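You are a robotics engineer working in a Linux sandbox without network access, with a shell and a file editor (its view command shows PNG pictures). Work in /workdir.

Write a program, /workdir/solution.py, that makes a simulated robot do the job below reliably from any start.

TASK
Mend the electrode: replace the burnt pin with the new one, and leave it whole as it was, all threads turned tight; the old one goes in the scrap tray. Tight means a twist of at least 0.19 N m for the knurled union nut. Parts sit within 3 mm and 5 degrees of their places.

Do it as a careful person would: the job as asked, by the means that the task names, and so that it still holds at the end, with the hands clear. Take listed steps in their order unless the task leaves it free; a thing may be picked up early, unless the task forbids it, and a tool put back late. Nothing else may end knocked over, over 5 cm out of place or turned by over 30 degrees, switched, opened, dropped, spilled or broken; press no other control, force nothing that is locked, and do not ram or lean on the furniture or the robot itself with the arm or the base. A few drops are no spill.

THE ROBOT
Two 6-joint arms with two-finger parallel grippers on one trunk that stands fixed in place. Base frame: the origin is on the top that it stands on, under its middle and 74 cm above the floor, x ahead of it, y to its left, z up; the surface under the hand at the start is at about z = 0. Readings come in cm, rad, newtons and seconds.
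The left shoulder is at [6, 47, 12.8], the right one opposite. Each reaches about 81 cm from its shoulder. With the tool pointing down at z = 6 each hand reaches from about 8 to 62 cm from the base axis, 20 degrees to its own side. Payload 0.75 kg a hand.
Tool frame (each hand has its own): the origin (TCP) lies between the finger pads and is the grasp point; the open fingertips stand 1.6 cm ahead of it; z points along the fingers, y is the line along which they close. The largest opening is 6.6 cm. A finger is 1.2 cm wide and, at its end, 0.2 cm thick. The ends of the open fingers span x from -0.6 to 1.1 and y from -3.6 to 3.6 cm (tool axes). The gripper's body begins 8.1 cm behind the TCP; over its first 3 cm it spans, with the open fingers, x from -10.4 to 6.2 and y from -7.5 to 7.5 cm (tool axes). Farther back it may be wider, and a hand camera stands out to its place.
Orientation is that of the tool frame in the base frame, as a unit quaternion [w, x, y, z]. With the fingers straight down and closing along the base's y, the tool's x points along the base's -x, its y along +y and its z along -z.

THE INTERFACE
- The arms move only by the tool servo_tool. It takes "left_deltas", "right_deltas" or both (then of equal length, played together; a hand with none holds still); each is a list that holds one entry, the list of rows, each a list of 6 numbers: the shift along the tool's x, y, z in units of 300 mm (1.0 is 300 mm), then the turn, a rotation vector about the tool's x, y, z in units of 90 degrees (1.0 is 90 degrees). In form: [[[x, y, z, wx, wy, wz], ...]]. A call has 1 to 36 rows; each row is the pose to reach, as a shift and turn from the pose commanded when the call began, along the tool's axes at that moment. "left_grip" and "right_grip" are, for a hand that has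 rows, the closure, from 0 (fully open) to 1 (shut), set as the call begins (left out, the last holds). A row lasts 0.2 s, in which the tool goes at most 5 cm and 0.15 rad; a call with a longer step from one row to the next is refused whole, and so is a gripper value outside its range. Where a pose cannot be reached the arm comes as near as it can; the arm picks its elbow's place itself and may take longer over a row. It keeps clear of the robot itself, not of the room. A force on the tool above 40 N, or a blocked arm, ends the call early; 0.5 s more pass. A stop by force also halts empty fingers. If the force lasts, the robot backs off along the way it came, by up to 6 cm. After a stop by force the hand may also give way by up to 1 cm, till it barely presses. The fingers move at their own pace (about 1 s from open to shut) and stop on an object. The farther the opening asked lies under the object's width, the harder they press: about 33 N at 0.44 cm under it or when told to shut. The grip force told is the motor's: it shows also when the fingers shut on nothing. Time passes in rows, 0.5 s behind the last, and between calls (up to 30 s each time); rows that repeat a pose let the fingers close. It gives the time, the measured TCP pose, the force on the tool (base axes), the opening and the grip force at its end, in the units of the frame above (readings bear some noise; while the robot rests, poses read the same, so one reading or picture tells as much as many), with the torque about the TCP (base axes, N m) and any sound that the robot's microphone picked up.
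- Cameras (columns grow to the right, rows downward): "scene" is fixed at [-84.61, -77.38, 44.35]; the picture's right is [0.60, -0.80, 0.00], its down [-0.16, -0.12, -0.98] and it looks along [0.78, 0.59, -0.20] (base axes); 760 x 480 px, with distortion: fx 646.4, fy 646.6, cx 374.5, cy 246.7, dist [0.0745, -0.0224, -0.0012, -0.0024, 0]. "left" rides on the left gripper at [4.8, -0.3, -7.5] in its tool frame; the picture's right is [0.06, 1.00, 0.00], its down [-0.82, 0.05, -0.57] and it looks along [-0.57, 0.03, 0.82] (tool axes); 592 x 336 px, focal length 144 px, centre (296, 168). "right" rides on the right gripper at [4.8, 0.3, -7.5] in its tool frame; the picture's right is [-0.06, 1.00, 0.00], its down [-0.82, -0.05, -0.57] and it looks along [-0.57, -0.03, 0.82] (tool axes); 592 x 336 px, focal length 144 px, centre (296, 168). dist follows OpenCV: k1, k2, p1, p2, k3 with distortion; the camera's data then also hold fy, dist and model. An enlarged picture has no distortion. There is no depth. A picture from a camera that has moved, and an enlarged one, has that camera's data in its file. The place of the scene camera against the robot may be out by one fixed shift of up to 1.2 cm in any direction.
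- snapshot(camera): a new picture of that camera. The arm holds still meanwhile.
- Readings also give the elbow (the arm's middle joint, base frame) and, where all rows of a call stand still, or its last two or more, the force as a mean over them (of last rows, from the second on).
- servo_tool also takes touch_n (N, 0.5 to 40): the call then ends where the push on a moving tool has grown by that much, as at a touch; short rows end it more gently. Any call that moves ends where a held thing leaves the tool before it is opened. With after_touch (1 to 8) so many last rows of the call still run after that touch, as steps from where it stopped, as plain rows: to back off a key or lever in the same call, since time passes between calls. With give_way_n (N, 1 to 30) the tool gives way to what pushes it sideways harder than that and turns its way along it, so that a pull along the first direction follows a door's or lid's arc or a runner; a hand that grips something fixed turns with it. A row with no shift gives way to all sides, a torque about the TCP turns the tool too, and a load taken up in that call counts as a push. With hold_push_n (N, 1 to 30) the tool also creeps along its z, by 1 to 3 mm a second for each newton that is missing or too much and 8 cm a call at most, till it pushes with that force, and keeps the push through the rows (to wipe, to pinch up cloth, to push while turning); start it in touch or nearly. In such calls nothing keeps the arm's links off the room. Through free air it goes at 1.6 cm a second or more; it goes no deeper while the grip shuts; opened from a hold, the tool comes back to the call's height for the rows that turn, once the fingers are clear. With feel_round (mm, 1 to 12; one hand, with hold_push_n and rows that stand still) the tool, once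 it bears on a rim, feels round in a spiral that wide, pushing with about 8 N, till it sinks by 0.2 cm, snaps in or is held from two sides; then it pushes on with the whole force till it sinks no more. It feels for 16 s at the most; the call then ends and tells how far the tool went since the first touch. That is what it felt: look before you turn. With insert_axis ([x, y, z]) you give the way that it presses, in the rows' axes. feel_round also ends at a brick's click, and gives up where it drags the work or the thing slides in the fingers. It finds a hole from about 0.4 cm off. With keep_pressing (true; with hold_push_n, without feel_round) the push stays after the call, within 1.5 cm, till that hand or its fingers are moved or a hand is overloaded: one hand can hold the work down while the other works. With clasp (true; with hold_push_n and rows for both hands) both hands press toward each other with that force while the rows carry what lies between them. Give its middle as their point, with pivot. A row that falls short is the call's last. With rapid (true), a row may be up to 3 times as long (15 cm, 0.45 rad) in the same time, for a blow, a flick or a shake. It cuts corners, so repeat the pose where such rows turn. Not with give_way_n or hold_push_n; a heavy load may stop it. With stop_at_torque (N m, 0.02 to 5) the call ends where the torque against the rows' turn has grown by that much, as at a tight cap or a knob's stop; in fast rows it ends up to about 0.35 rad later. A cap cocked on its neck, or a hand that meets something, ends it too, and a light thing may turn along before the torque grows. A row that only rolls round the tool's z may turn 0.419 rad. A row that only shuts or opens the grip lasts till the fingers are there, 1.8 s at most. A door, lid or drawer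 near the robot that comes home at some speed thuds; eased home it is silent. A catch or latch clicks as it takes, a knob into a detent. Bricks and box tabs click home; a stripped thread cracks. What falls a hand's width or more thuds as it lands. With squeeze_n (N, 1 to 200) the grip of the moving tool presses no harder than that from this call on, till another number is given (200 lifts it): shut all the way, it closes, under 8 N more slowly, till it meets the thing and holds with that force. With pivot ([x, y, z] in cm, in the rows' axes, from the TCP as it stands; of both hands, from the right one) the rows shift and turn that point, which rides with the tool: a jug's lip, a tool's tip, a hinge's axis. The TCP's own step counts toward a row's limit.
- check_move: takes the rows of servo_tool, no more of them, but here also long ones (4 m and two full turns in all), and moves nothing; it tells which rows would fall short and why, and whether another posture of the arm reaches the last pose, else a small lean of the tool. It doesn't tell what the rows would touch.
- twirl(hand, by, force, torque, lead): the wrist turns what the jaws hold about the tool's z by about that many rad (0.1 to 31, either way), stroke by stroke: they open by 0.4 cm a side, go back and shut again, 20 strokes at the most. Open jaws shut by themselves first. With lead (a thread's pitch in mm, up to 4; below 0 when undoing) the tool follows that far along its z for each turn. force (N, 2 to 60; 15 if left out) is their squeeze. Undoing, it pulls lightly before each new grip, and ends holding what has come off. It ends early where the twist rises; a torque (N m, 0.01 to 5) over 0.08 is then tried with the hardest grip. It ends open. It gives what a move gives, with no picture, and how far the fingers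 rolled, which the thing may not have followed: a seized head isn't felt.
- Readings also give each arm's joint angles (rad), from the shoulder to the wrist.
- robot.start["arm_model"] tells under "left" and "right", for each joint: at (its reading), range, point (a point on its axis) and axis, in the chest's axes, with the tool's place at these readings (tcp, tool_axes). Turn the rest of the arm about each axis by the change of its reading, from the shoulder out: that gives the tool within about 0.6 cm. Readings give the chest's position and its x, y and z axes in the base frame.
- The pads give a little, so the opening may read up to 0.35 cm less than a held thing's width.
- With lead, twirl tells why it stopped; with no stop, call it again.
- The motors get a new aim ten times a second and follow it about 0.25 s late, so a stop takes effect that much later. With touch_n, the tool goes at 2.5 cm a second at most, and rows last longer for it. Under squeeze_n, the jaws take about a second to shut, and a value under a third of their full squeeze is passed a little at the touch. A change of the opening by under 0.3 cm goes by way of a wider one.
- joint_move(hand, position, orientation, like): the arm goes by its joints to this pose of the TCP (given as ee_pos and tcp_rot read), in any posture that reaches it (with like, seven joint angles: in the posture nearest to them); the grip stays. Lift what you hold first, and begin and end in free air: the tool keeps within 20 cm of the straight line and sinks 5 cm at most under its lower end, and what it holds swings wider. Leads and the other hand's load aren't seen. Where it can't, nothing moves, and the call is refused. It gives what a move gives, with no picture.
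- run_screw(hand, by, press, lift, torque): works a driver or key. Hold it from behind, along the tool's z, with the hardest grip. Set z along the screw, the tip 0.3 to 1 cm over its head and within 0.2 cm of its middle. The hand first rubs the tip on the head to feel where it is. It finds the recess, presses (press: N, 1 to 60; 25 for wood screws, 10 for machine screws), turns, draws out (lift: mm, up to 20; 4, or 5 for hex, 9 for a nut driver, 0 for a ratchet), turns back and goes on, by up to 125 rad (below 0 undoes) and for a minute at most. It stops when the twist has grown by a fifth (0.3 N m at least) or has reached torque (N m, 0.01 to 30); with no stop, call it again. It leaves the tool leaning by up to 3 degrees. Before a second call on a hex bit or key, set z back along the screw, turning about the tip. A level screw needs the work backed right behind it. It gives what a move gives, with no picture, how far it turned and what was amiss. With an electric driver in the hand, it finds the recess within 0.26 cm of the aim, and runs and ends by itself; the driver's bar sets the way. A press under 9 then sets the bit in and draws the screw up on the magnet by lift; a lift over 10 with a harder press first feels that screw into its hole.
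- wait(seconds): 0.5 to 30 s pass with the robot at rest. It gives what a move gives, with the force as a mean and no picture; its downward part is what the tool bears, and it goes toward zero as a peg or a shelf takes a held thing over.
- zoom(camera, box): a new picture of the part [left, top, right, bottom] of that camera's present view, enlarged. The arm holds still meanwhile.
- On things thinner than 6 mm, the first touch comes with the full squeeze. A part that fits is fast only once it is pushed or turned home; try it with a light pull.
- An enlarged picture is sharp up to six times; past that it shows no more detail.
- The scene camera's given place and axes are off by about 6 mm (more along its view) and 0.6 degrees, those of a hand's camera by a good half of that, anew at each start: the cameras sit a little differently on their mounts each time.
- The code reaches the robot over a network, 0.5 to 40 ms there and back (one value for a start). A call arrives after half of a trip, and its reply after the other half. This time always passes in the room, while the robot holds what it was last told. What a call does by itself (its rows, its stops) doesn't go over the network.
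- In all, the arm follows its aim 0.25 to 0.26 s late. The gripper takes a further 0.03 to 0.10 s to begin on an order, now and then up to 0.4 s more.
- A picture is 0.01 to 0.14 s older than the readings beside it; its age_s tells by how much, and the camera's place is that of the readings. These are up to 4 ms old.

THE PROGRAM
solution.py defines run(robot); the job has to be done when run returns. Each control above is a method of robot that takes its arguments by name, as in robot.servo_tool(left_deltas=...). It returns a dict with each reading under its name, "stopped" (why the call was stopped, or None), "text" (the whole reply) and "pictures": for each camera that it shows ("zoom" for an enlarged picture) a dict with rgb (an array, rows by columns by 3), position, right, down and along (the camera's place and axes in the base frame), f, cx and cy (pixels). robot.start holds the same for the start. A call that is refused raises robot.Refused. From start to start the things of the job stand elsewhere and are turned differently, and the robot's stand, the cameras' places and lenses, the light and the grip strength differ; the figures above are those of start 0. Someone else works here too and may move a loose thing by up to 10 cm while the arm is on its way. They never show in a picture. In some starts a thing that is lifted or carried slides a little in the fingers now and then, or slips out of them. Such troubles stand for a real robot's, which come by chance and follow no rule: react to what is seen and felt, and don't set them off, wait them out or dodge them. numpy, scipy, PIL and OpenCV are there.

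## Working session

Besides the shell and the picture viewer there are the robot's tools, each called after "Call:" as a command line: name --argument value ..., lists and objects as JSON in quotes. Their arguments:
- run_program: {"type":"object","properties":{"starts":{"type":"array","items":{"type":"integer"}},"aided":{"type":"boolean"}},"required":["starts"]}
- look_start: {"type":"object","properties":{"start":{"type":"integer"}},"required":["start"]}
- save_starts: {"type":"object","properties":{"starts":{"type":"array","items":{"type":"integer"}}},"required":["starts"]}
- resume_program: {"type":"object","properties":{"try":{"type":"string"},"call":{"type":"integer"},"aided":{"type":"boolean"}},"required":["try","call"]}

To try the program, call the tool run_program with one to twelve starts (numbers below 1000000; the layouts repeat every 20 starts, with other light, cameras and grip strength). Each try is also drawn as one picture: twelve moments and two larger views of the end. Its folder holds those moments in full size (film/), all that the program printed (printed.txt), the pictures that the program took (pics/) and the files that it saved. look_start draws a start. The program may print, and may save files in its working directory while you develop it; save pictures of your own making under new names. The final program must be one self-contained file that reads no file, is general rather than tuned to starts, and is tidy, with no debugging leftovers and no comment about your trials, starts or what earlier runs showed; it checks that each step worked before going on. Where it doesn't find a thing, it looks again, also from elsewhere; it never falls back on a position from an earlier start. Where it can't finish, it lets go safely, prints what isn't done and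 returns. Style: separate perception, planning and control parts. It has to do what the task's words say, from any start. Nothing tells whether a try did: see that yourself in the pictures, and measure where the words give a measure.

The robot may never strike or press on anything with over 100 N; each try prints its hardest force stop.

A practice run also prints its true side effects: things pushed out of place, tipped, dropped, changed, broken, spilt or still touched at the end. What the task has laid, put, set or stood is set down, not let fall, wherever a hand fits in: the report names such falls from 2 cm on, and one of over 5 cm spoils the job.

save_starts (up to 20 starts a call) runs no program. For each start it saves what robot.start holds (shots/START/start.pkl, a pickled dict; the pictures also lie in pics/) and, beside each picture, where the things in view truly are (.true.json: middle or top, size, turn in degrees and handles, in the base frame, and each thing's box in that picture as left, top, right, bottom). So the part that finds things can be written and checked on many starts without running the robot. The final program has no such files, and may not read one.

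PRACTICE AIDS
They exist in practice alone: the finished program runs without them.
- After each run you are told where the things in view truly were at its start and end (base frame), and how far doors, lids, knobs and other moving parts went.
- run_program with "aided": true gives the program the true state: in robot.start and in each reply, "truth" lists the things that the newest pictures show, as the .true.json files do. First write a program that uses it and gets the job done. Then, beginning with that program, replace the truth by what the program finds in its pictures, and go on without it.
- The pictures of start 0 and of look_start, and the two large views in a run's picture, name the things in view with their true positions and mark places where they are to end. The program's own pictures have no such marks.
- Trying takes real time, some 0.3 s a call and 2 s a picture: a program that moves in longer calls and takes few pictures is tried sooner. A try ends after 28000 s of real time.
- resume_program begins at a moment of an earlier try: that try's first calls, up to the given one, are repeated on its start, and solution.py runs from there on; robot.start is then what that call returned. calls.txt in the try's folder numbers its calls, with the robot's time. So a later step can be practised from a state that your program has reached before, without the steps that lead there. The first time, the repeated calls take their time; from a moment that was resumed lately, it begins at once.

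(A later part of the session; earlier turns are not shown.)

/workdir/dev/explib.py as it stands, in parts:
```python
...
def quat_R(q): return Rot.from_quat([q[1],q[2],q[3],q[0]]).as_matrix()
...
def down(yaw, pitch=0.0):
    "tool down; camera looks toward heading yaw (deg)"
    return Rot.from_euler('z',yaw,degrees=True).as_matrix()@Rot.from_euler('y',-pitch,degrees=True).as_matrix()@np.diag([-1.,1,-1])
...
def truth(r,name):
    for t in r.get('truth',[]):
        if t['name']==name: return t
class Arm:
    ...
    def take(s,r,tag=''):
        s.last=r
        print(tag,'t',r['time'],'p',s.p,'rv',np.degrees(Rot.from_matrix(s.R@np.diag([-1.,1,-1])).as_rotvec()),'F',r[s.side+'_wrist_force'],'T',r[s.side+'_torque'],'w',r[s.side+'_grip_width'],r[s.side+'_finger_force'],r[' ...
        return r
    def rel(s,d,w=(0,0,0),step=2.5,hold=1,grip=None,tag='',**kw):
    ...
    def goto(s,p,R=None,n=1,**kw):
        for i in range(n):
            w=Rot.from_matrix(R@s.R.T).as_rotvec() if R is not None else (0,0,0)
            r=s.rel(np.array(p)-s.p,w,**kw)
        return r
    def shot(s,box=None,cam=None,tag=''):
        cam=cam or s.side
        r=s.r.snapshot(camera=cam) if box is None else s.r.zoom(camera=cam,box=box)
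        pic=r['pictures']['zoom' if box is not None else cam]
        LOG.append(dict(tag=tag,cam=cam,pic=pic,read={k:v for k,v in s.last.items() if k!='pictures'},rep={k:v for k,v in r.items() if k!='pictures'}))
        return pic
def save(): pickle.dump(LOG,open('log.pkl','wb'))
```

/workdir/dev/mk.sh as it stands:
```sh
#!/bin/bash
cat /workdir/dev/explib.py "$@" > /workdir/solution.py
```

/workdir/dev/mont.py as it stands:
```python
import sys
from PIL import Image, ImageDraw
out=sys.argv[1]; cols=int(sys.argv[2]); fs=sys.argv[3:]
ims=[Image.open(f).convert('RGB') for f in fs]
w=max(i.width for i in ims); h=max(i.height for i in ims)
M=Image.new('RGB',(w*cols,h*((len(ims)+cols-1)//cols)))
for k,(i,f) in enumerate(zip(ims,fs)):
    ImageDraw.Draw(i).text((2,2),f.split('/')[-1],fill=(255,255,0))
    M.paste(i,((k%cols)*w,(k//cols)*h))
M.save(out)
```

View /workdir/pics/m.png

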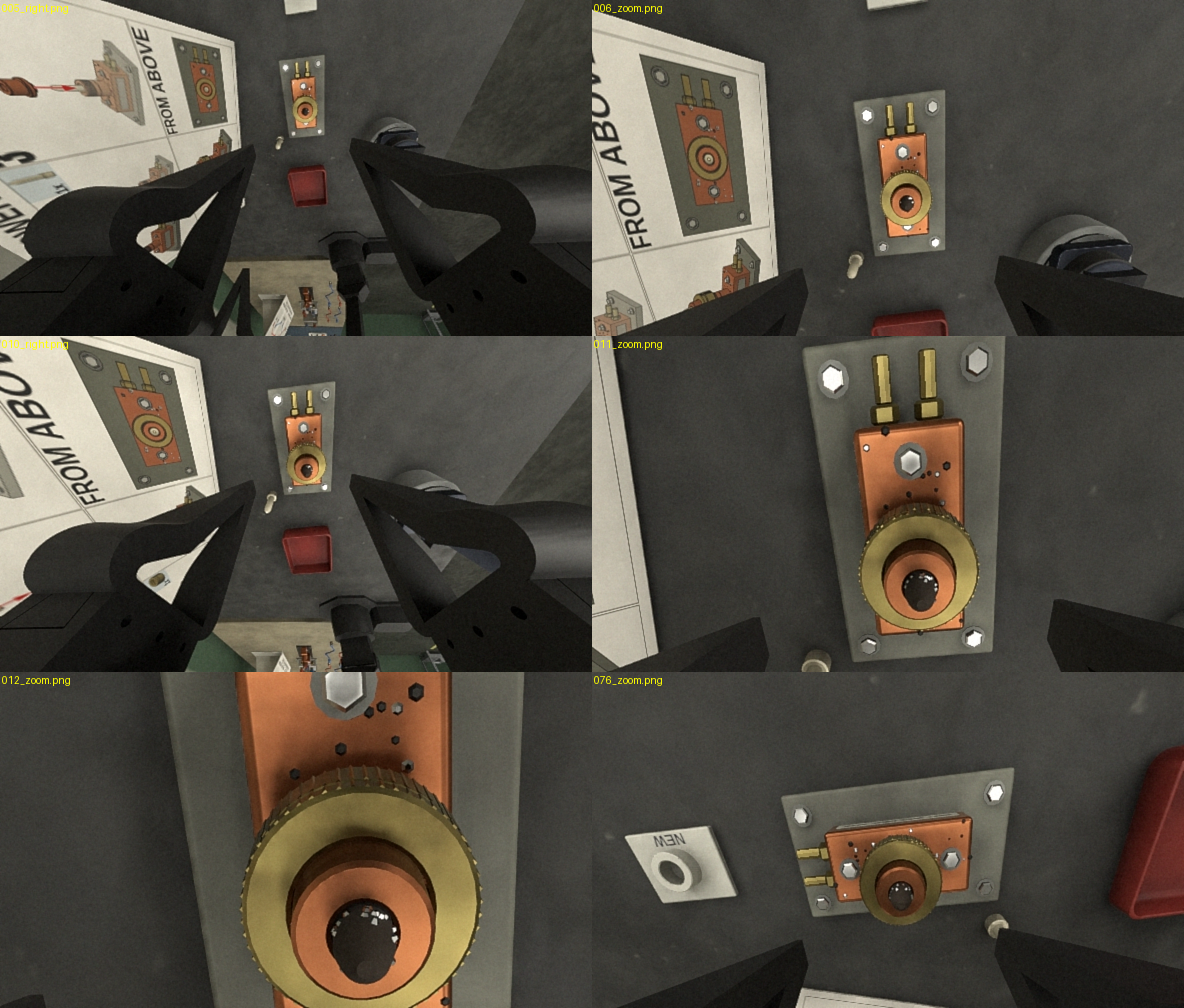

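```bash
cd /workdir && python3 - <<'EOF'
import numpy as np, json
from scipy.optimize import least_squares
from scipy.spatial.transform import Rotation as Rot
def cam(f):
    d=json.load(open(f)); R=np.array([d['right'],d['down'],d['along']]); u,_,v=np.linalg.svd(R); return np.array(d['position']),u@v,d['f'],d['cx'],d['cy']
views=[(cam('runs/002_start0/pics/008_zoom.json'),np.array([8,-10,0.])),(cam('runs/003_start10/pics/011_zoom.json'),np.array([18,-10,0.])),(cam('runs/003_start10/pics/076_zoom.json'),np.array([18,-10,0.])),(cam('runs/003_start10/pics/006_zoom.json'),np.array([18,-10,0.]))]
names=['px','py','pz','bx','by','bz','wx','wy','vy','hz']
x0=[4,7,.8,2,4,4,3,6,3,9.7]
def obs(m):
    px,py,pz,bx,by,bz,wx,wy,vy,hz=m
    return [[((-px,-py,pz),(476,441)),((px,-py,pz),(616,362)),((-px,-py,0),(476,464)),((-bx,-by,bz),(441,317)),((-bx,by,bz),(217,262)),((bx,-by,bz),(506,278)),((-bx,-by,pz),(441,391)),((0,0,11.2),(359,53)),((0,0,9.7),(359,101)),((-wx,-wy,pz+.1),(465,416)),((wx,-wy,pz+.1),(568,361)),((-wx,wy,pz+.1),(156,335)),((0,-vy,bz+.1),(439,279)),((0,vy,bz+.1),(282,243))],
    [((px,-py,pz),(213,13)),((px,py,pz),(261,325)),((-px,py,pz),(400,315)),((wx,-wy,pz+.1),(241,43)),((-wx,-wy,pz+.1),(385,26)),((wx,wy,pz+.1),(277,309)),((-wx,wy,pz+.1),(381,302)),((0,-vy,bz+.1),(319,125)),((0,0,9.7),(327,249)),((bx,-by,bz),(262,93)),((-bx,-by,bz),(372,83))],
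    [((-px,-py,pz),(190,124)),((-px,py,pz),(421,96)),((px,-py,pz),(221,245)),((px,py,pz),(406,232)),((-wx,wy,pz+.1),(403,120)),((-wx,-wy,pz+.1),(208,144)),((0,-vy,bz+.1),(257,197)),((0,vy,bz+.1),(359,187)),((0,0,9.7),(309,217))],
    [((px,-py,pz),(262,100)),((-px,-py,pz),(352,90)),((px,py,pz),(283,256)),((-px,py,pz),(353,251)),((0,0,9.7),(314,202)),((0,-vy,bz+.1),(311,152))]]
def res(x):
    r=[]
    for i,(o,((p,R,f,cx,cy),c)) in enumerate(zip(obs(x[:10]),views)):
        d=x[10+6*i:16+6*i]; R2=R@Rot.from_rotvec(d[3:]).as_matrix().T
        for P,uv in o:
            q=R2@(np.array(P)+c-p-d[:3]); r+= [f*q[0]/q[2]+cx-uv[0], f*q[1]/q[2]+cy-uv[1]]
        r+=list(d[:3]/1.0)+list(d[3:]/0.1)
    return np.array(r)
s=least_squares(res,np.r_[x0,np.zeros(24)])
np.set_printoptions(precision=2,suppress=True)
print(dict(zip(names,s.x[:10].round(2).tolist()))); 
for i in range(4): print(s.x[10+6*i:13+6*i],np.degrees(s.x[13+6*i:16+6*i]))
print(np.abs(s.fun).max(), s.fun.std())
EOF
```

```text
{'px': 4.16, 'py': 7.45, 'pz': 0.9, 'bx': 2.03, 'by': 4.53, 'bz': 3.81, 'wx': 3.04, 'wy': 6.34, 'vy': 3.21, 'hz': 246.54}
[-1.68 -0.08  0.96] [-0.21  0.69 -1.31]
[ 0.49 -0.15  0.14] [-2.37 -1.73 -1.95]
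[ 0.92 -0.38 -0.25] [-2.07  0.65 -1.96]
[0.36 0.02 0.07] [-2.55 -1.73 -2.49]
6.546850093994124 1.493360467175935
```

```bash
cd /workdir
cat > dev/vis0.py <<'EOF'
import cv2
class View:
    def __init__(s,pic):
        s.rgb=np.asarray(pic['rgb']); s.f=pic['f']; s.cx=pic['cx']; s.cy=pic['cy']
        u,_,v=np.linalg.svd(np.array([pic['right'],pic['down'],pic['along']]).T)
        s.T=np.eye(4); s.T[:3,:3]=u@v; s.T[:3,3]=pic['position']
        l=np.log(cv2.GaussianBlur(s.rgb.astype(np.float32),(0,0),0.8)+12)
        s.lab=np.dstack([l.mean(2),2*(l[...,0]-l[...,1]),l[...,1]-l[...,2]])
    def px(s,Q): return Q[...,:2]/Q[...,2:]*s.f+[s.cx-0.5,s.cy-0.5]
def app(T,P): return P@T[:3,:3].T+T[:3,3]
def se3(x):
    T=np.eye(4); T[:3,:3]=Rot.from_rotvec(x[3:6]).as_matrix(); T[:3,3]=x[:3]; return T
inv=np.linalg.inv
def seg(a,b,out,w,n=24):
    a=np.array(a,float); b=np.array(b,float); t=np.linspace(0.08,0.92,n)[:,None]
    return np.c_[a+t*(b-a),np.tile((b-a)/np.linalg.norm(b-a),(n,1)),np.tile(out,(n,1)),np.tile(w,(n,1))]
def ring(r,z,w,n=48,c=(0,0)):
    a=np.arange(n)*2*np.pi/n; o=np.c_[np.cos(a),np.sin(a),0*a]
    return np.c_[o*r+[c[0],c[1],z],-o[:,1],o[:,0],0*a,o,np.tile(w,(n,1))]
def box_outline(hx,hy,z0,z1,eye,w,n=24):
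    E=[]
    for sx in (-1,1):
        z=z0 if sx*eye[0]>hx else z1
        E.append(seg((sx*hx,-hy,z),(sx*hx,hy,z),(sx,0,0),w,n))
        z=z0 if sx*eye[1]>hy else z1
        E.append(seg((-hx,sx*hy,z),(hx,sx*hy,z),(0,sx,0),w,n))
    return np.vstack(E)
def hidden(P,eye,cyls=(),boxes=()):
    h=np.zeros(len(P),bool); D=eye-P
    for r,z0,z1 in cyls:
        t0=np.clip((z0-P[:,2])/D[:,2],0,1); t1=np.clip((z1-P[:,2])/D[:,2],0,1)
        t=np.clip(-(P[:,:2]*D[:,:2]).sum(1)/(D[:,:2]**2).sum(1),t0,t1)
        h|=(np.linalg.norm(P[:,:2]+t[:,None]*D[:,:2],axis=1)<r)&(t1>1e-4)
    for lo,hi in boxes:
        a=(np.array(lo)-P)/D; b=(np.array(hi)-P)/D
        h|=np.maximum(np.minimum(a,b).max(1),1e-4)<np.maximum(a,b).min(1)
    return h
DIM=dict(px=4.2,py=7.5,pz=0.85,pz0=0.05,bx=2.05,by=4.55,bz=3.75,bz0=0.9,vy=3.2,vr=0.7,vz=3.85,nr=2.05,nz=8.6,hr=1.15,hz=9.7)
def welder(eye,d=DIM):
    E=[box_outline(d['px'],d['py'],d['pz0'],d['pz'],eye,(1,0,0)),box_outline(d['bx'],d['by'],d['bz0'],d['bz'],eye,(0,1,0))]
    E+=[ring(d['vr'],d['vz'],(0,-1,0),16,(0,s*d['vy'])) for s in(-1,1)]
    E=np.vstack(E)
    ok=~hidden(E[:,:3],eye,[(1.6,3.8,7),(2.25,6.7,8.6),(1.3,8,9.7),(.7,9,11.2)],[((-1.9,-4.4,.9),(1.9,4.4,3.6)),((-1.5,-7.2,1.6),(1.5,-4.4,2.9))])
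    N=ring(d['nr'],d['nz'],(0,0,0)); H=ring(d['hr'],d['hz'],(0,0,0),32)
    return np.vstack([E,N,H]),np.r_[ok,~hidden(N[:,:3],eye,[(1.3,8,9.7),(.7,9,11.2)])&(N[:,6:9]@eye<0),~hidden(H[:,:3],eye,[(.7,9,11.2)])]
def normals(v,T,E):
    u=v.px(app(T,E[:,:3])); t=v.px(app(T,E[:,:3]+.01*E[:,3:6]))-u; o=v.px(app(T,E[:,:3]+.01*E[:,6:9]))-u
    t/=np.linalg.norm(t,axis=1)[:,None]+1e-12; n=np.c_[-t[:,1],t[:,0]]; n*=np.where((n*o).sum(1)<0,-1,1)[:,None]
    return u,n
def measure(v,T,E,L):
    u,n=normals(v,T,E); t=np.c_[n[:,1],-n[:,0]]; s=np.arange(-L-1,L+2,1.0)
    prof=0
    for k in(-1.5,0,1.5):
        G=(u[:,None]+s[None,:,None]*n[:,None]+k*t[:,None]).astype(np.float32)
        prof=prof+cv2.remap(v.lab,G[...,0],G[...,1],cv2.INTER_LINEAR,borderMode=cv2.BORDER_REPLICATE)/3
    g=(prof[:,:-2]-prof[:,2:])/2; w=E[:,9:12]
    sc=np.where(np.abs(w).sum(1)[:,None]>0,(g*w[:,None]).sum(2),np.linalg.norm(g,axis=2)); s=s[1:-1]
    pk=(sc[:,1:-1]>=sc[:,:-2])&(sc[:,1:-1]>sc[:,2:])
    val=np.where(pk,np.minimum(sc[:,1:-1],0.12)*np.exp(-.5*(s[1:-1]/(0.7*L))**2),0)
    i=val.argmax(1)+1; r=np.arange(len(E)); a,b,c=sc[r,i-1],sc[r,i],sc[r,i+1]
    off=s[i]+np.clip(0.5*(a-c)/np.minimum(a-2*b+c,-1e-6),-.5,.5)
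    h,wd=v.rgb.shape[:2]
    ok=(val.max(1)>0)&(b>0.015)&(u[:,0]>3)&(u[:,0]<wd-4)&(u[:,1]>3)&(u[:,1]<h-4)
    return u+off[:,None]*n,n,ok
def coarse(v,T,model,R=70):
    E,ok=model(inv(T)[:3,3]); E=E[ok&(np.abs(E[:,9:]).sum(1)>0)]
    lab=cv2.GaussianBlur(v.lab,(0,0),2); gx=cv2.Sobel(lab,-1,1,0)/8; gy=cv2.Sobel(lab,-1,0,1)/8
    pad=R+2; gx,gy=[cv2.copyMakeBorder(g,pad,pad,pad,pad,0)[...] for g in(gx,gy)]
    best=None; h,wd=v.rgb.shape[:2]
    for yaw in np.radians([-6,-3,0,3,6]):
      for dz in(-.7,0,.7):
        T2=T@se3([0,0,dz,0,0,yaw]); u,n=normals(v,T2,E); S=0
        for (x,y),nn,w in zip(np.round(u).astype(int),n,E[:,9:]):
            if 0<=x<wd and 0<=y<h:
                c=np.abs(w).argmax(); sl=np.s_[y+2:y+2+2*R+1:2,x+2:x+2+2*R+1:2,c]
                S=S+np.clip(-w[c]*(gx[sl]*nn[0]+gy[sl]*nn[1]),-.03,.03)
        k=np.unravel_index(S.argmax(),S.shape)
        if best is None or S[k]>best[0]: best=(S[k],T2,np.array([k[1],k[0]])*2-R)
    _,T2,sh=best; c=app(T2,np.array([0,0,3.])); a=c/c[2]; b=a+np.r_[sh/v.f,0]
    return se3(np.r_[0,0,0,np.cross(a,b)/np.linalg.norm(a)/np.linalg.norm(b)])@T2
def refine(v,T,model,Ls=(12,8,5,3,3)):
    for L in Ls:
        E,vis=model(inv(T)[:3,3]); E=E[vis]; m,n,ok=measure(v,T,E,L); P=E[ok,:3]; m=m[ok]; n=n[ok]
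        for it in range(4):
            f=lambda x:((v.px(app(T@se3(x),P))-m)*n).sum(1)
            r=f(np.zeros(6)); J=np.stack([(f(e*1e-4)-r)/1e-4 for e in np.eye(6)],1)
            w=1/(1+(r/(0.25*L))**2); T=T@se3(-np.linalg.solve(J.T@(J*w[:,None])+1e-3*np.eye(6),J.T@(w*r)))
    return T,(np.abs(r)<1).sum(),len(r),np.median(np.abs(r))
def draw(v,T,model,k=2):
    im=cv2.resize(v.rgb,None,fx=k,fy=k,interpolation=cv2.INTER_CUBIC); E,ok=model(inv(T)[:3,3])
    for u in v.px(app(T,E[ok,:3])): cv2.circle(im,(int((u[0]+.5)*k),int((u[1]+.5)*k)),1,(0,255,255),-1)
    return im
def pose_err(Tread,Ttrue):
    return Ttrue[:3,3]-Tread[:3,3],np.degrees(Rot.from_matrix(Ttrue[:3,:3]@Tread[:3,:3].T).as_rotvec())
EOF
cat > dev/t1.py <<'EOF'
exec(open('/workdir/dev/explib.py').read()); exec(open('/workdir/dev/vis0.py').read())
from PIL import Image
L=pickle.load(open('/workdir/runs/003_start10/log.pkl','rb')); W=se3([18,-10,0,0,0,0]); ims=[]
for l in L:
    v=View(l['pic']); T=inv(v.T)@W; t0=time.time()
    T=coarse(v,T,welder); T,*q=refine(v,T,welder)
    print(v.f,q,*pose_err(v.T,W@inv(T)),round(time.time()-t0,2)); ims.append(draw(v,T,welder,1))
Image.fromarray(np.vstack([np.hstack(ims[i:i+2]) for i in (1,3,7)])).save('/workdir/pics/m.png')
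EOF
python3 dev/t1.py
```

```text
143.5 [np.int64(184), 225, np.float64(0.17271267287602957)] [ 0.432 -0.068  0.017] [-2.462 -1.582 -2.707] 0.08
287.0 [np.int64(185), 225, np.float64(0.17076744305484387)] [ 0.431 -0.277  0.123] [-2.1   -1.576 -2.801] 0.07
143.5 [np.int64(172), 204, np.float64(0.1861925844682337)] [ 0.533 -0.073  0.013] [-2.526 -1.58  -2.108] 0.06
429.0 [np.int64(149), 164, np.float64(0.21938075764094211)] [ 0.469 -0.115  0.088] [-2.377 -1.678 -2.198] 0.06
858.0 [np.int64(43), 66, np.float64(0.556823049111351)] [-0.001 -0.013 -0.157] [-0.344 -2.712 -2.445] 0.04
287.0 [np.int64(192), 219, np.float64(0.31659852044317655)] [ 0.236 -0.399 -0.036] [-2.108 -1.805 -2.218] 0.07
858.0 [np.int64(106), 122, np.float64(0.2967495531064518)] [ 0.276 -0.46  -0.053] [-1.802 -1.667 -2.271] 0.05
287.0 [np.int64(147), 201, np.float64(0.3370627627319509)] [ 0.023 -0.341 -0.22 ] [-2.125 -1.652 -2.22 ] 0.07
858.0 [np.int64(84), 127, np.float64(0.592499041674636)] [-0.03  -0.398 -0.007] [-1.973 -1.538 -2.16 ] 0.06
287.0 [np.int64(190), 223, np.float64(0.2434793393672568)] [ 0.564 -0.084  0.135] [-1.957 -1.536 -2.137] 0.08
858.0 [np.int64(70), 130, np.float64(0.9205012436364677)] [0.462 0.159 0.35 ] [-2.652 -1.983 -1.625] 0.06
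287.0 [np.int64(177), 224, np.float64(0.4731063188481406)] [0.554 0.12  0.09 ] [-1.983 -1.267 -2.086] 0.07
858.0 [np.int64(98), 140, np.float64(0.6142315626273254)] [-0.087  0.14   0.415] [-2.034 -3.497 -2.083] 0.07
```

View /workdir/pics/m.png

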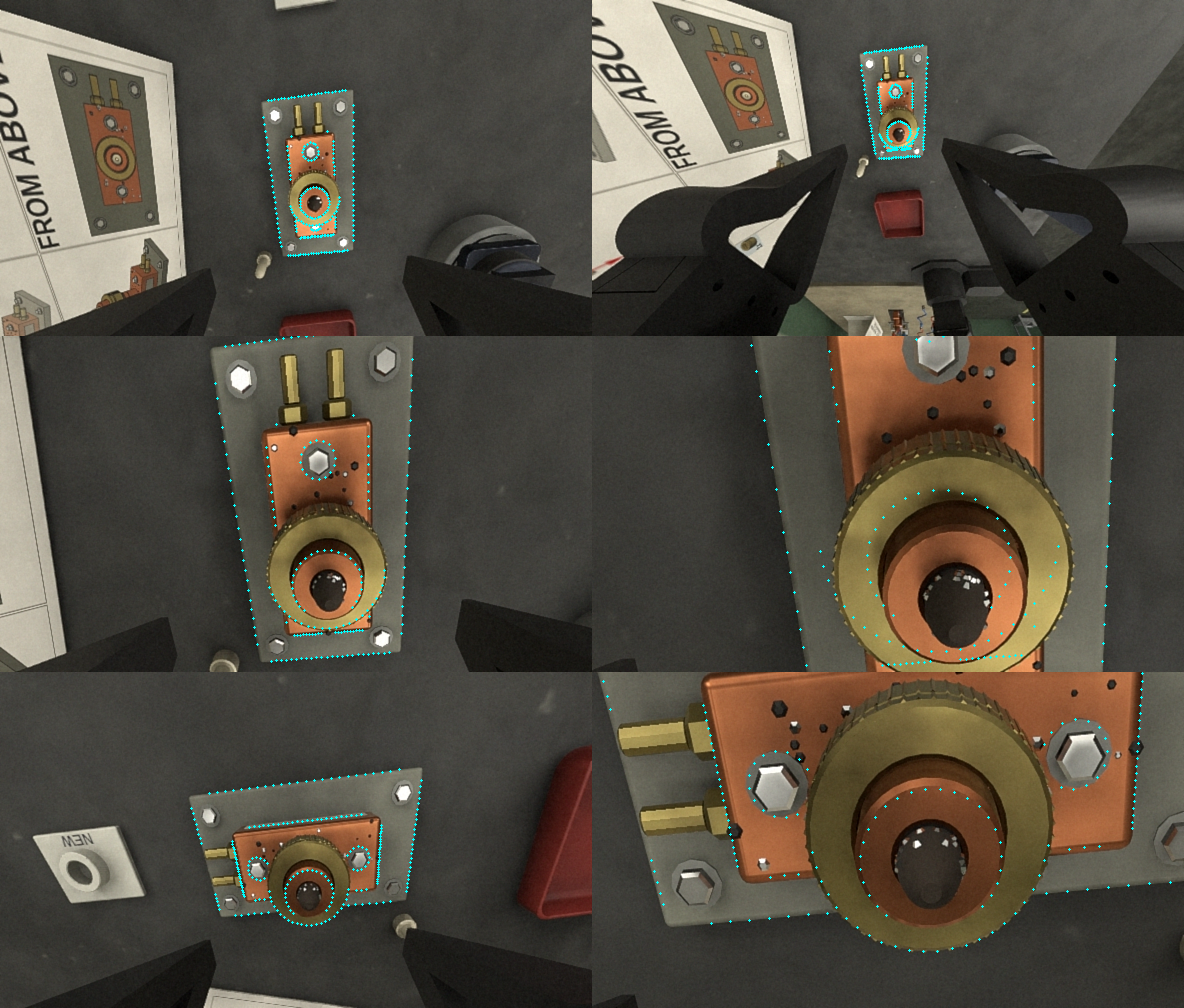

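```bash
cd /workdir && sed -i 's/^        print(tag,/        say(tag,/' dev/explib.py && cat >> dev/explib.py <<'EOF'
OUT=open('out.txt','w') if __name__!='__main__' else None
def say(*a):
    print(*a,file=OUT,flush=True)
EOF
cat > dev/e2.py <<'EOF'
def run(robot):
    a=Arm(robot,'right'); l=Arm(robot,'left')
    c=np.array(truth(robot.start,'knurled union nut')['centre'])
    l.goto([20,35,30],down(-30)); a.last=l.last
    a.goto([c[0],c[1],26],down(90),n=2)
    Z=[148,10,444,178]
    a.goto([c[0]-8,c[1]-8,18],down(90),n=1)
    for g in (0,0.4,0.7,0.85,1):
        a.rel((0,0,0),grip=g,hold=5); a.shot([222,110,370,194],tag='grip'); a.shot(tag='grip')
    a.rel((0,0,0),grip=0,hold=5)
    def look(p,R,tag):
        a.goto(p,R,n=2)
        Tc=a.R@np.array([4.8,.3,-7.5])+a.p; A=a.R@np.array([[-.06,1,0],[-.82,-.05,-.57],[-.57,-.03,.82]]).T
        q=A.T@(np.array([c[0],c[1],3])-Tc); u=q[:2]/q[2]*143.5+[296,168]
        u=np.clip(u,[148,84],[444,252]); a.shot([int(u[0]-148),int(u[1]-84),int(u[0]+148),int(u[1]+84)],tag=tag)
    for d in [(0,0,16),(3,0,16),(0,0,16),(-3,0,16),(0,0,16),(0,3,16),(0,0,16),(0,-3,16),(0,0,16),(0,0,20),(0,0,16),(0,0,13),(0,0,16)]:
        look([c[0]+d[0],c[1]+d[1],d[2]],down(90),'hyst')
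    for d,yaw,pitch in [((8,0,14),180,0),((8,-10,14),130,0),((0,-12,14),90,0),((0,-12,7),90,0),((-8,-10,7),50,0),((-8,-10,14),50,0),((0,-20,14),90,0),((0,-20,24),90,0),((0,0,24),90,0),((0,0,16),90,25),((0,0,16),90,-20),((0,8,14),150,0),((0,0,16),0,0),((0,0,16),0,25),((0,0,16),180,0),((0,0,16),180,25),((0,0,16),90,0)]:
        a.goto(np.r_[a.p[:2],max(a.p[2],14)]); a.goto([c[0]+d[0],c[1]+d[1],max(d[2],14)],down(yaw,pitch))
        look([c[0]+d[0],c[1]+d[1],d[2]],down(yaw,pitch),'post')
    save()
EOF
dev/mk.sh dev/e2.py
```

```text
(no output)
```

Call:
run_program --starts '[10,17]' --aided true

```text
start 10: the program ran to its end; ended at 139 s after 144 calls; force stops 0; side effects: none; picture: runs/004_start10/film.png
truly, at the start (base frame, cm): new pin middle [24.4, -2.3, 2.9], turned -67.0 degrees; electrode head middle [18.0, -10.0, 8.4], turned -90.0 degrees; knurled union nut middle [18.0, -10.0, 7.7], turned -90.0 degrees; burnt pin middle [18.0, -10.0, 8.4], turned -90.0 degrees; scrap tray top [18.5, 12.5, 0.4], turned -87.0 degrees; leaflet middle [44.2, -3.2, 13.3], turned -105.0 degrees; scrap tray middle [18.5, 12.5, 1.5], turned -87.0 degrees; pin stand middle [17.5, -26.5, 1.0], turned -90.0 degrees
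truly, at the end (base frame, cm): new pin middle [24.4, -2.3, 2.9], turned -67.0 degrees; electrode head middle [18.0, -10.0, 8.4], turned -90.0 degrees; knurled union nut middle [18.0, -10.0, 7.7], turned -90.0 degrees; burnt pin middle [18.0, -10.0, 8.4], turned -90.0 degrees; scrap tray top [18.5, 12.5, 0.4], turned -87.0 degrees; pin stand middle [17.5, -26.5, 1.0], turned -90.0 degrees; leaflet middle [44.2, -3.2, 13.3], turned -105.0 degrees; scrap tray middle [18.5, 12.5, 1.5], turned -87.0 degrees

start 17: the program ran to its end; ended at 132 s after 144 calls; force stops 0; side effects: none; picture: runs/004_start17/film.png
truly, at the start (base frame, cm): new pin middle [21.6, -35.2, 2.9], turned -66.0 degrees; electrode head middle [23.0, -10.0, 8.4], turned -90.0 degrees; knurled union nut middle [23.0, -10.0, 7.7], turned -90.0 degrees; burnt pin middle [23.0, -10.0, 8.4], turned -90.0 degrees; scrap tray top [23.5, 12.5, 0.4], turned -87.0 degrees; pin stand middle [22.5, -26.5, 1.0], turned -90.0 degrees; leaflet middle [48.4, -11.4, 13.3], turned -69.0 degrees
truly, at the end (base frame, cm): new pin middle [21.6, -35.2, 2.9], turned -66.0 degrees; electrode head middle [23.0, -10.0, 8.4], turned -90.0 degrees; knurled union nut middle [23.0, -10.0, 7.7], turned -90.0 degrees; burnt pin middle [23.0, -10.0, 8.4], turned -90.0 degrees; scrap tray top [23.5, 12.5, 0.4], turned -87.0 degrees; pin stand middle [22.5, -26.5, 1.0], turned -90.0 degrees; leaflet middle [48.4, -11.4, 13.3], turned -69.0 degrees; scrap tray middle [23.5, 12.5, 1.5], turned -87.0 degrees
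```

```bash
cd /workdir && cat > dev/t2.py <<'EOF'
exec(open('/workdir/dev/explib.py').read()); exec(open('/workdir/dev/vis0.py').read())
from PIL import Image
ims=[]
for run,c in (('004_start10',[18,-10]),('004_start17',[23,-10])):
    L=pickle.load(open(f'/workdir/runs/{run}/log.pkl','rb')); W=se3([*c,0,0,0,0]); E=np.eye(4)
    ims+=[L[i]['pic']['rgb'] for i in (0,4,8)]
    for l in L[10:]:
        v=View(l['pic']); T=inv(v.T)@W
        T=coarse(v,T,welder); T,*q=refine(v,T,welder)
        Tt=np.eye(4); Tt[:3,:3]=quat_R(l['read']['right_tcp_rot']); Tt[:3,3]=l['read']['right_ee_pos']
        C=inv(Tt)@v.T; true=W@inv(T)@inv(C); dp,dr=pose_err(Tt,true)
        print(l['tag'],np.round(Tt[:3,3],1),np.round(l['read']['right_joint angles'],2)[[0,1,3,4,5,6]],q[0],q[1],dp.round(2),dr.round(2))
Image.fromarray(np.vstack([np.hstack([ims[i],ims[i+3]]) for i in range(3)])).save('/workdir/pics/m.png')
EOF
python3 dev/t2.py
```

```text
hyst [18.  -9.9 16. ] [ 1.26  0.13  1.64  0.    1.38 -0.31] 166 204 [ 0.85 -0.44 -0.08] [-2.42 -1.69 -2.19]
hyst [ 21. -10.  16.] [ 1.19  0.15  1.6  -0.    1.39 -0.39] 177 202 [ 0.82 -0.54 -0.1 ] [-2.18 -1.44 -2.19]
hyst [ 18.1 -10.   16.1] [ 1.25  0.12  1.65  0.    1.37 -0.32] 164 203 [ 0.85 -0.47 -0.11] [-2.32 -1.72 -2.21]
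hyst [ 14.8 -10.1  16.1] [ 1.34  0.09  1.68  0.    1.37 -0.24] 175 201 [ 0.88 -0.49 -0.12] [-2.1  -1.98 -2.28]
hyst [ 17.9 -10.   15.9] [ 1.26  0.12  1.65  0.    1.37 -0.31] 164 206 [ 0.85 -0.46 -0.08] [-2.36 -1.72 -2.2 ]
hyst [18. -7. 16.] [ 1.28  0.22  1.52  0.    1.41 -0.29] 170 223 [ 0.89 -0.6  -0.03] [-1.88 -1.54 -2.3 ]
hyst [18.  -9.9 16. ] [ 1.26  0.12  1.65 -0.    1.37 -0.31] 167 208 [ 0.86 -0.45 -0.08] [-2.38 -1.71 -2.2 ]
hyst [ 18. -13.  16.] [ 1.23  0.03  1.77  0.    1.34 -0.34] 132 173 [ 0.88 -0.51 -0.08] [-2.41 -1.59 -2.14]
hyst [ 18.  -10.   16.1] [ 1.26  0.12  1.65  0.    1.38 -0.31] 164 203 [ 0.85 -0.48 -0.1 ] [-2.35 -1.72 -2.2 ]
hyst [18.  -9.9 20. ] [ 1.26  0.1   1.53 -0.    1.5  -0.31] 176 213 [ 0.89 -0.51 -0.08] [-2.21 -1.65 -2.46]
hyst [ 17.9 -10.   16.2] [ 1.26  0.11  1.65  0.    1.37 -0.31] 164 202 [ 0.86 -0.47 -0.08] [-2.38 -1.68 -2.21]
hyst [ 17.9 -10.1  12.7] [ 1.26  0.15  1.72  0.    1.28 -0.31] 139 165 [ 0.84 -0.43 -0.11] [-2.46 -1.7  -2.01]
hyst [ 18.  -10.1  16. ] [ 1.25  0.12  1.65  0.    1.38 -0.32] 164 201 [ 0.85 -0.44 -0.1 ] [-2.39 -1.7  -2.2 ]
post [26.1 -9.8 14.2] [ 1.08  0.23  1.55 -0.    1.34 -2.07] 177 195 [ 0.36 -0.01  0.35] [-1.85 -3.58 -2.1 ]
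post [ 26.  -20.1  14. ] [ 0.93 -0.03  1.91 -0.    1.26 -1.33] 154 191 [ 0.94 -0.61  0.29] [-2.5  -1.65 -2.18]
post [ 18.  -22.1  14. ] [ 1.12 -0.22  2.11 -0.    1.25 -0.45] 115 161 [ 0.91 -0.47  0.61] [-5.06 -1.35 -1.97]
post [ 17.8 -22.1   6.8] [ 1.13 -0.1   2.26  0.    1.   -0.45] 115 175 [ 0.87 -0.62 -0.22] [-1.66 -1.   -1.61]
post [  9.9 -19.9   7. ] [ 1.42 -0.12  2.27  0.    1.    0.55] 113 175 [ 0.09 -0.93 -0.38] [-1.33 -3.46 -3.27]
post [ 10.  -19.9  14. ] [ 1.43 -0.24  2.12  0.    1.25  0.55] 153 167 [ 0.71 -1.09  0.2 ] [-1.81 -1.09 -1.84]
post [ 18.1 -30.2  14. ] [ 0.95 -0.46  2.31 -0.01  1.3  -0.62] 100 177 [ 0.92 -1.69 -0.32] [-1.15 -0.79 -2.06]
post [ 18.1 -30.   24.1] [ 0.96 -0.5   2.   -0.    1.64 -0.61] 135 160 [0.9  0.83 1.82] [-7.85 -1.04 -2.53]
post [ 18. -10.  24.] [ 1.26  0.1   1.4  -0.    1.63 -0.31] 184 223 [ 0.87 -0.56 -0.07] [-2.13 -1.61 -2.69]
post [ 18.  -10.3  15.8] [ 1.17 -0.12  2.    0.21  0.87 -0.5 ] 89 114 [ 0.6  -0.23 -0.4 ] [-3.39 -0.07 -1.43]
post [18.1 -9.9 16. ] [ 1.3   0.35  1.36 -0.09  1.77 -0.27] 197 235 [ 0.93 -0.59  0.23] [-1.9  -2.7  -2.22]
post [18.1 -2.  14. ] [ 1.31  0.39  1.33  0.    1.42 -1.32] 109 168 [ 0.87 -0.09 -0.09] [-1.89 -1.32 -2.61]
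post [ 18.1 -10.1  16. ] [1.25 0.12 1.65 0.   1.37 1.26] 163 219 [ 0.23 -0.81 -0.04] [-2.12 -1.63 -2.23]
post [ 18.  -10.   16.1] [ 1.48  0.07  1.77 -0.46  1.27  1.61] 111 159 [-0.18 -0.45  0.34] [-0.88 -4.73 -2.84]
post [18.1 -9.9 16. ] [ 1.26  0.12  1.64 -0.    1.38 -1.89] 180 229 [ 0.74  0.01 -0.01] [-1.95 -1.25 -2.21]
post [ 18.  -10.   15.9] [ 1.06  0.24  1.54  0.38  1.58 -2.12] 113 196 [ 0.37 -0.12 -0.28] [-3.2  -1.02 -1.38]
post [ 18.1 -10.   16. ] [ 1.26  0.12  1.65 -0.    1.37 -0.31] 169 206 [ 0.86 -0.43 -0.07] [-2.4  -1.7  -2.21]
hyst [ 22.9 -10.   16. ] [ 1.14  0.18  1.57  0.    1.39 -0.43] 167 205 [-0.2   0.25  0.48] [1.22 0.4  2.45]
hyst [26.2 -9.8 16.1] [ 1.07  0.23  1.5   0.    1.41 -0.5 ] 174 212 [-0.15  0.22  0.45] [1.37 0.36 2.47]
hyst [23.  -9.9 16. ] [ 1.14  0.18  1.57  0.    1.39 -0.43] 170 204 [-0.19  0.26  0.47] [1.18 0.4  2.48]
hyst [ 20.  -10.1  15.9] [ 1.21  0.14  1.62  0.    1.38 -0.36] 179 210 [-0.2   0.3   0.46] [1.02 0.65 2.38]
hyst [ 22.9 -10.2  16. ] [ 1.14  0.18  1.58  0.    1.4  -0.44] 172 205 [-0.18  0.25  0.46] [1.22 0.44 2.44]
hyst [23.1 -6.7 16. ] [ 1.17  0.28  1.43 -0.    1.43 -0.39] 178 205 [-0.16  0.18  0.59] [1.36 0.57 2.47]
hyst [22.9 -9.9 16. ] [ 1.14  0.18  1.57  0.    1.4  -0.43] 169 207 [-0.17  0.27  0.48] [1.18 0.42 2.47]
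hyst [ 23.  -13.2  16.1] [ 1.1   0.08  1.69 -0.    1.36 -0.47] 136 173 [-0.18  0.23  0.45] [1.15 0.39 2.5 ]
hyst [ 23.1 -10.   16.1] [ 1.14  0.18  1.57 -0.    1.4  -0.43] 171 205 [-0.17  0.23  0.48] [1.25 0.43 2.47]
hyst [22.9 -9.8 19.8] [ 1.14  0.18  1.45  0.    1.53 -0.43] 171 212 [-0.17  0.22  0.49] [1.29 0.54 2.62]
hyst [22.9 -9.9 16.6] [ 1.14  0.17  1.56  0.    1.4  -0.43] 170 207 [-0.19  0.27  0.49] [1.16 0.4  2.54]
hyst [ 23.1 -10.1  13. ] [ 1.14  0.2   1.64  0.    1.3  -0.44] 115 147 [-0.2   0.23  0.46] [1.22 0.36 2.39]
hyst [ 23.1 -10.   16.1] [ 1.14  0.18  1.56 -0.    1.4  -0.43] 171 202 [-0.21  0.24  0.47] [1.22 0.41 2.45]
post [ 31.2 -10.1  13.7] [ 0.97  0.33  1.43 -0.    1.39 -2.17] 167 192 [-0.32  0.23  0.9 ] [ 1.42 -2.13  2.6 ]
post [ 31.  -20.   13.9] [ 0.82  0.07  1.79  0.    1.29 -1.44] 133 188 [ 0.07 -0.13  0.61] [ 1.52 -0.09  2.01]
post [ 22.9 -22.   14.1] [ 0.98 -0.14  2.03 -0.    1.25 -0.59] 115 152 [-0.2   0.18  0.77] [-0.24  0.25  2.27]
post [ 23.1 -22.2   6.7] [ 0.97 -0.03  2.18  0.    1.   -0.6 ] 97 163 [-0.09 -0.48  0.07] [3.31 0.27 2.47]
post [ 14.8 -20.1   6.8] [ 1.25 -0.09  2.23  0.01  1.    0.37] 124 146 [-0.6  -0.23  0.68] [1.39 1.7  2.11]
post [ 15.1 -19.9  14. ] [ 1.25 -0.2   2.09  0.    1.24  0.38] 145 163 [-0.43 -0.11  0.64] [1.38 1.17 2.33]
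post [ 23.1 -30.2  14. ] [ 0.78 -0.35  2.23 -0.    1.26 -0.79] 118 176 [-0.15 -0.66 -0.1 ] [ 2.82 -0.08  2.3 ]
post [ 23.  -30.   24.1] [ 0.79 -0.39  1.92 -0.    1.61 -0.79] 132 161 [-0.13  1.9   2.02] [-3.96  0.21  2.64]
post [ 22.9 -10.   23.7] [ 1.14  0.17  1.33 -0.    1.65 -0.43] 169 222 [-0.2   0.2   0.45] [1.34 0.44 2.79]
post [ 22.9 -10.   15.9] [ 1.04 -0.04  1.92  0.28  0.91 -0.66] 88 111 [-0.04 -0.03  0.68] [ 1.23 -0.92  1.88]
post [23.1 -9.8 16. ] [ 1.2   0.4   1.27 -0.13  1.78 -0.38] 197 225 [-0.17  0.25  0.37] [1.49 1.61 2.42]
post [23.1 -2.  14. ] [ 1.21  0.45  1.24 -0.    1.46 -1.41] 100 150 [-0.32  0.19  0.56] [ 1.62 -0.31  2.96]
post [ 23.  -10.1  16. ] [1.14 0.18 1.57 0.   1.39 1.14] 165 196 [-0.26  0.16  0.52] [1.4  0.27 2.39]
post [ 23.  -10.   16.1] [ 1.34  0.1   1.73 -0.45  1.24  1.48] 105 174 [-0.22  0.    0.29] [0.18 1.36 2.51]
post [ 22.8 -10.3  16.3] [ 1.25  0.26  1.47 -0.22  1.56  3.06] 119 160 [-0.38  0.16  0.29] [1.06 1.13 2.61]
post [ 23.1 -10.3  16.4] [ 1.23  0.27  1.45 -0.2   1.58  3.06] 121 160 [-0.31  0.14  0.34] [1.25 1.16 2.6 ]
post [ 23.4 -10.4  16.5] [ 1.22  0.27  1.44 -0.19  1.58  3.06] 121 154 [-0.29  0.14  0.33] [1.25 1.25 2.58]
```

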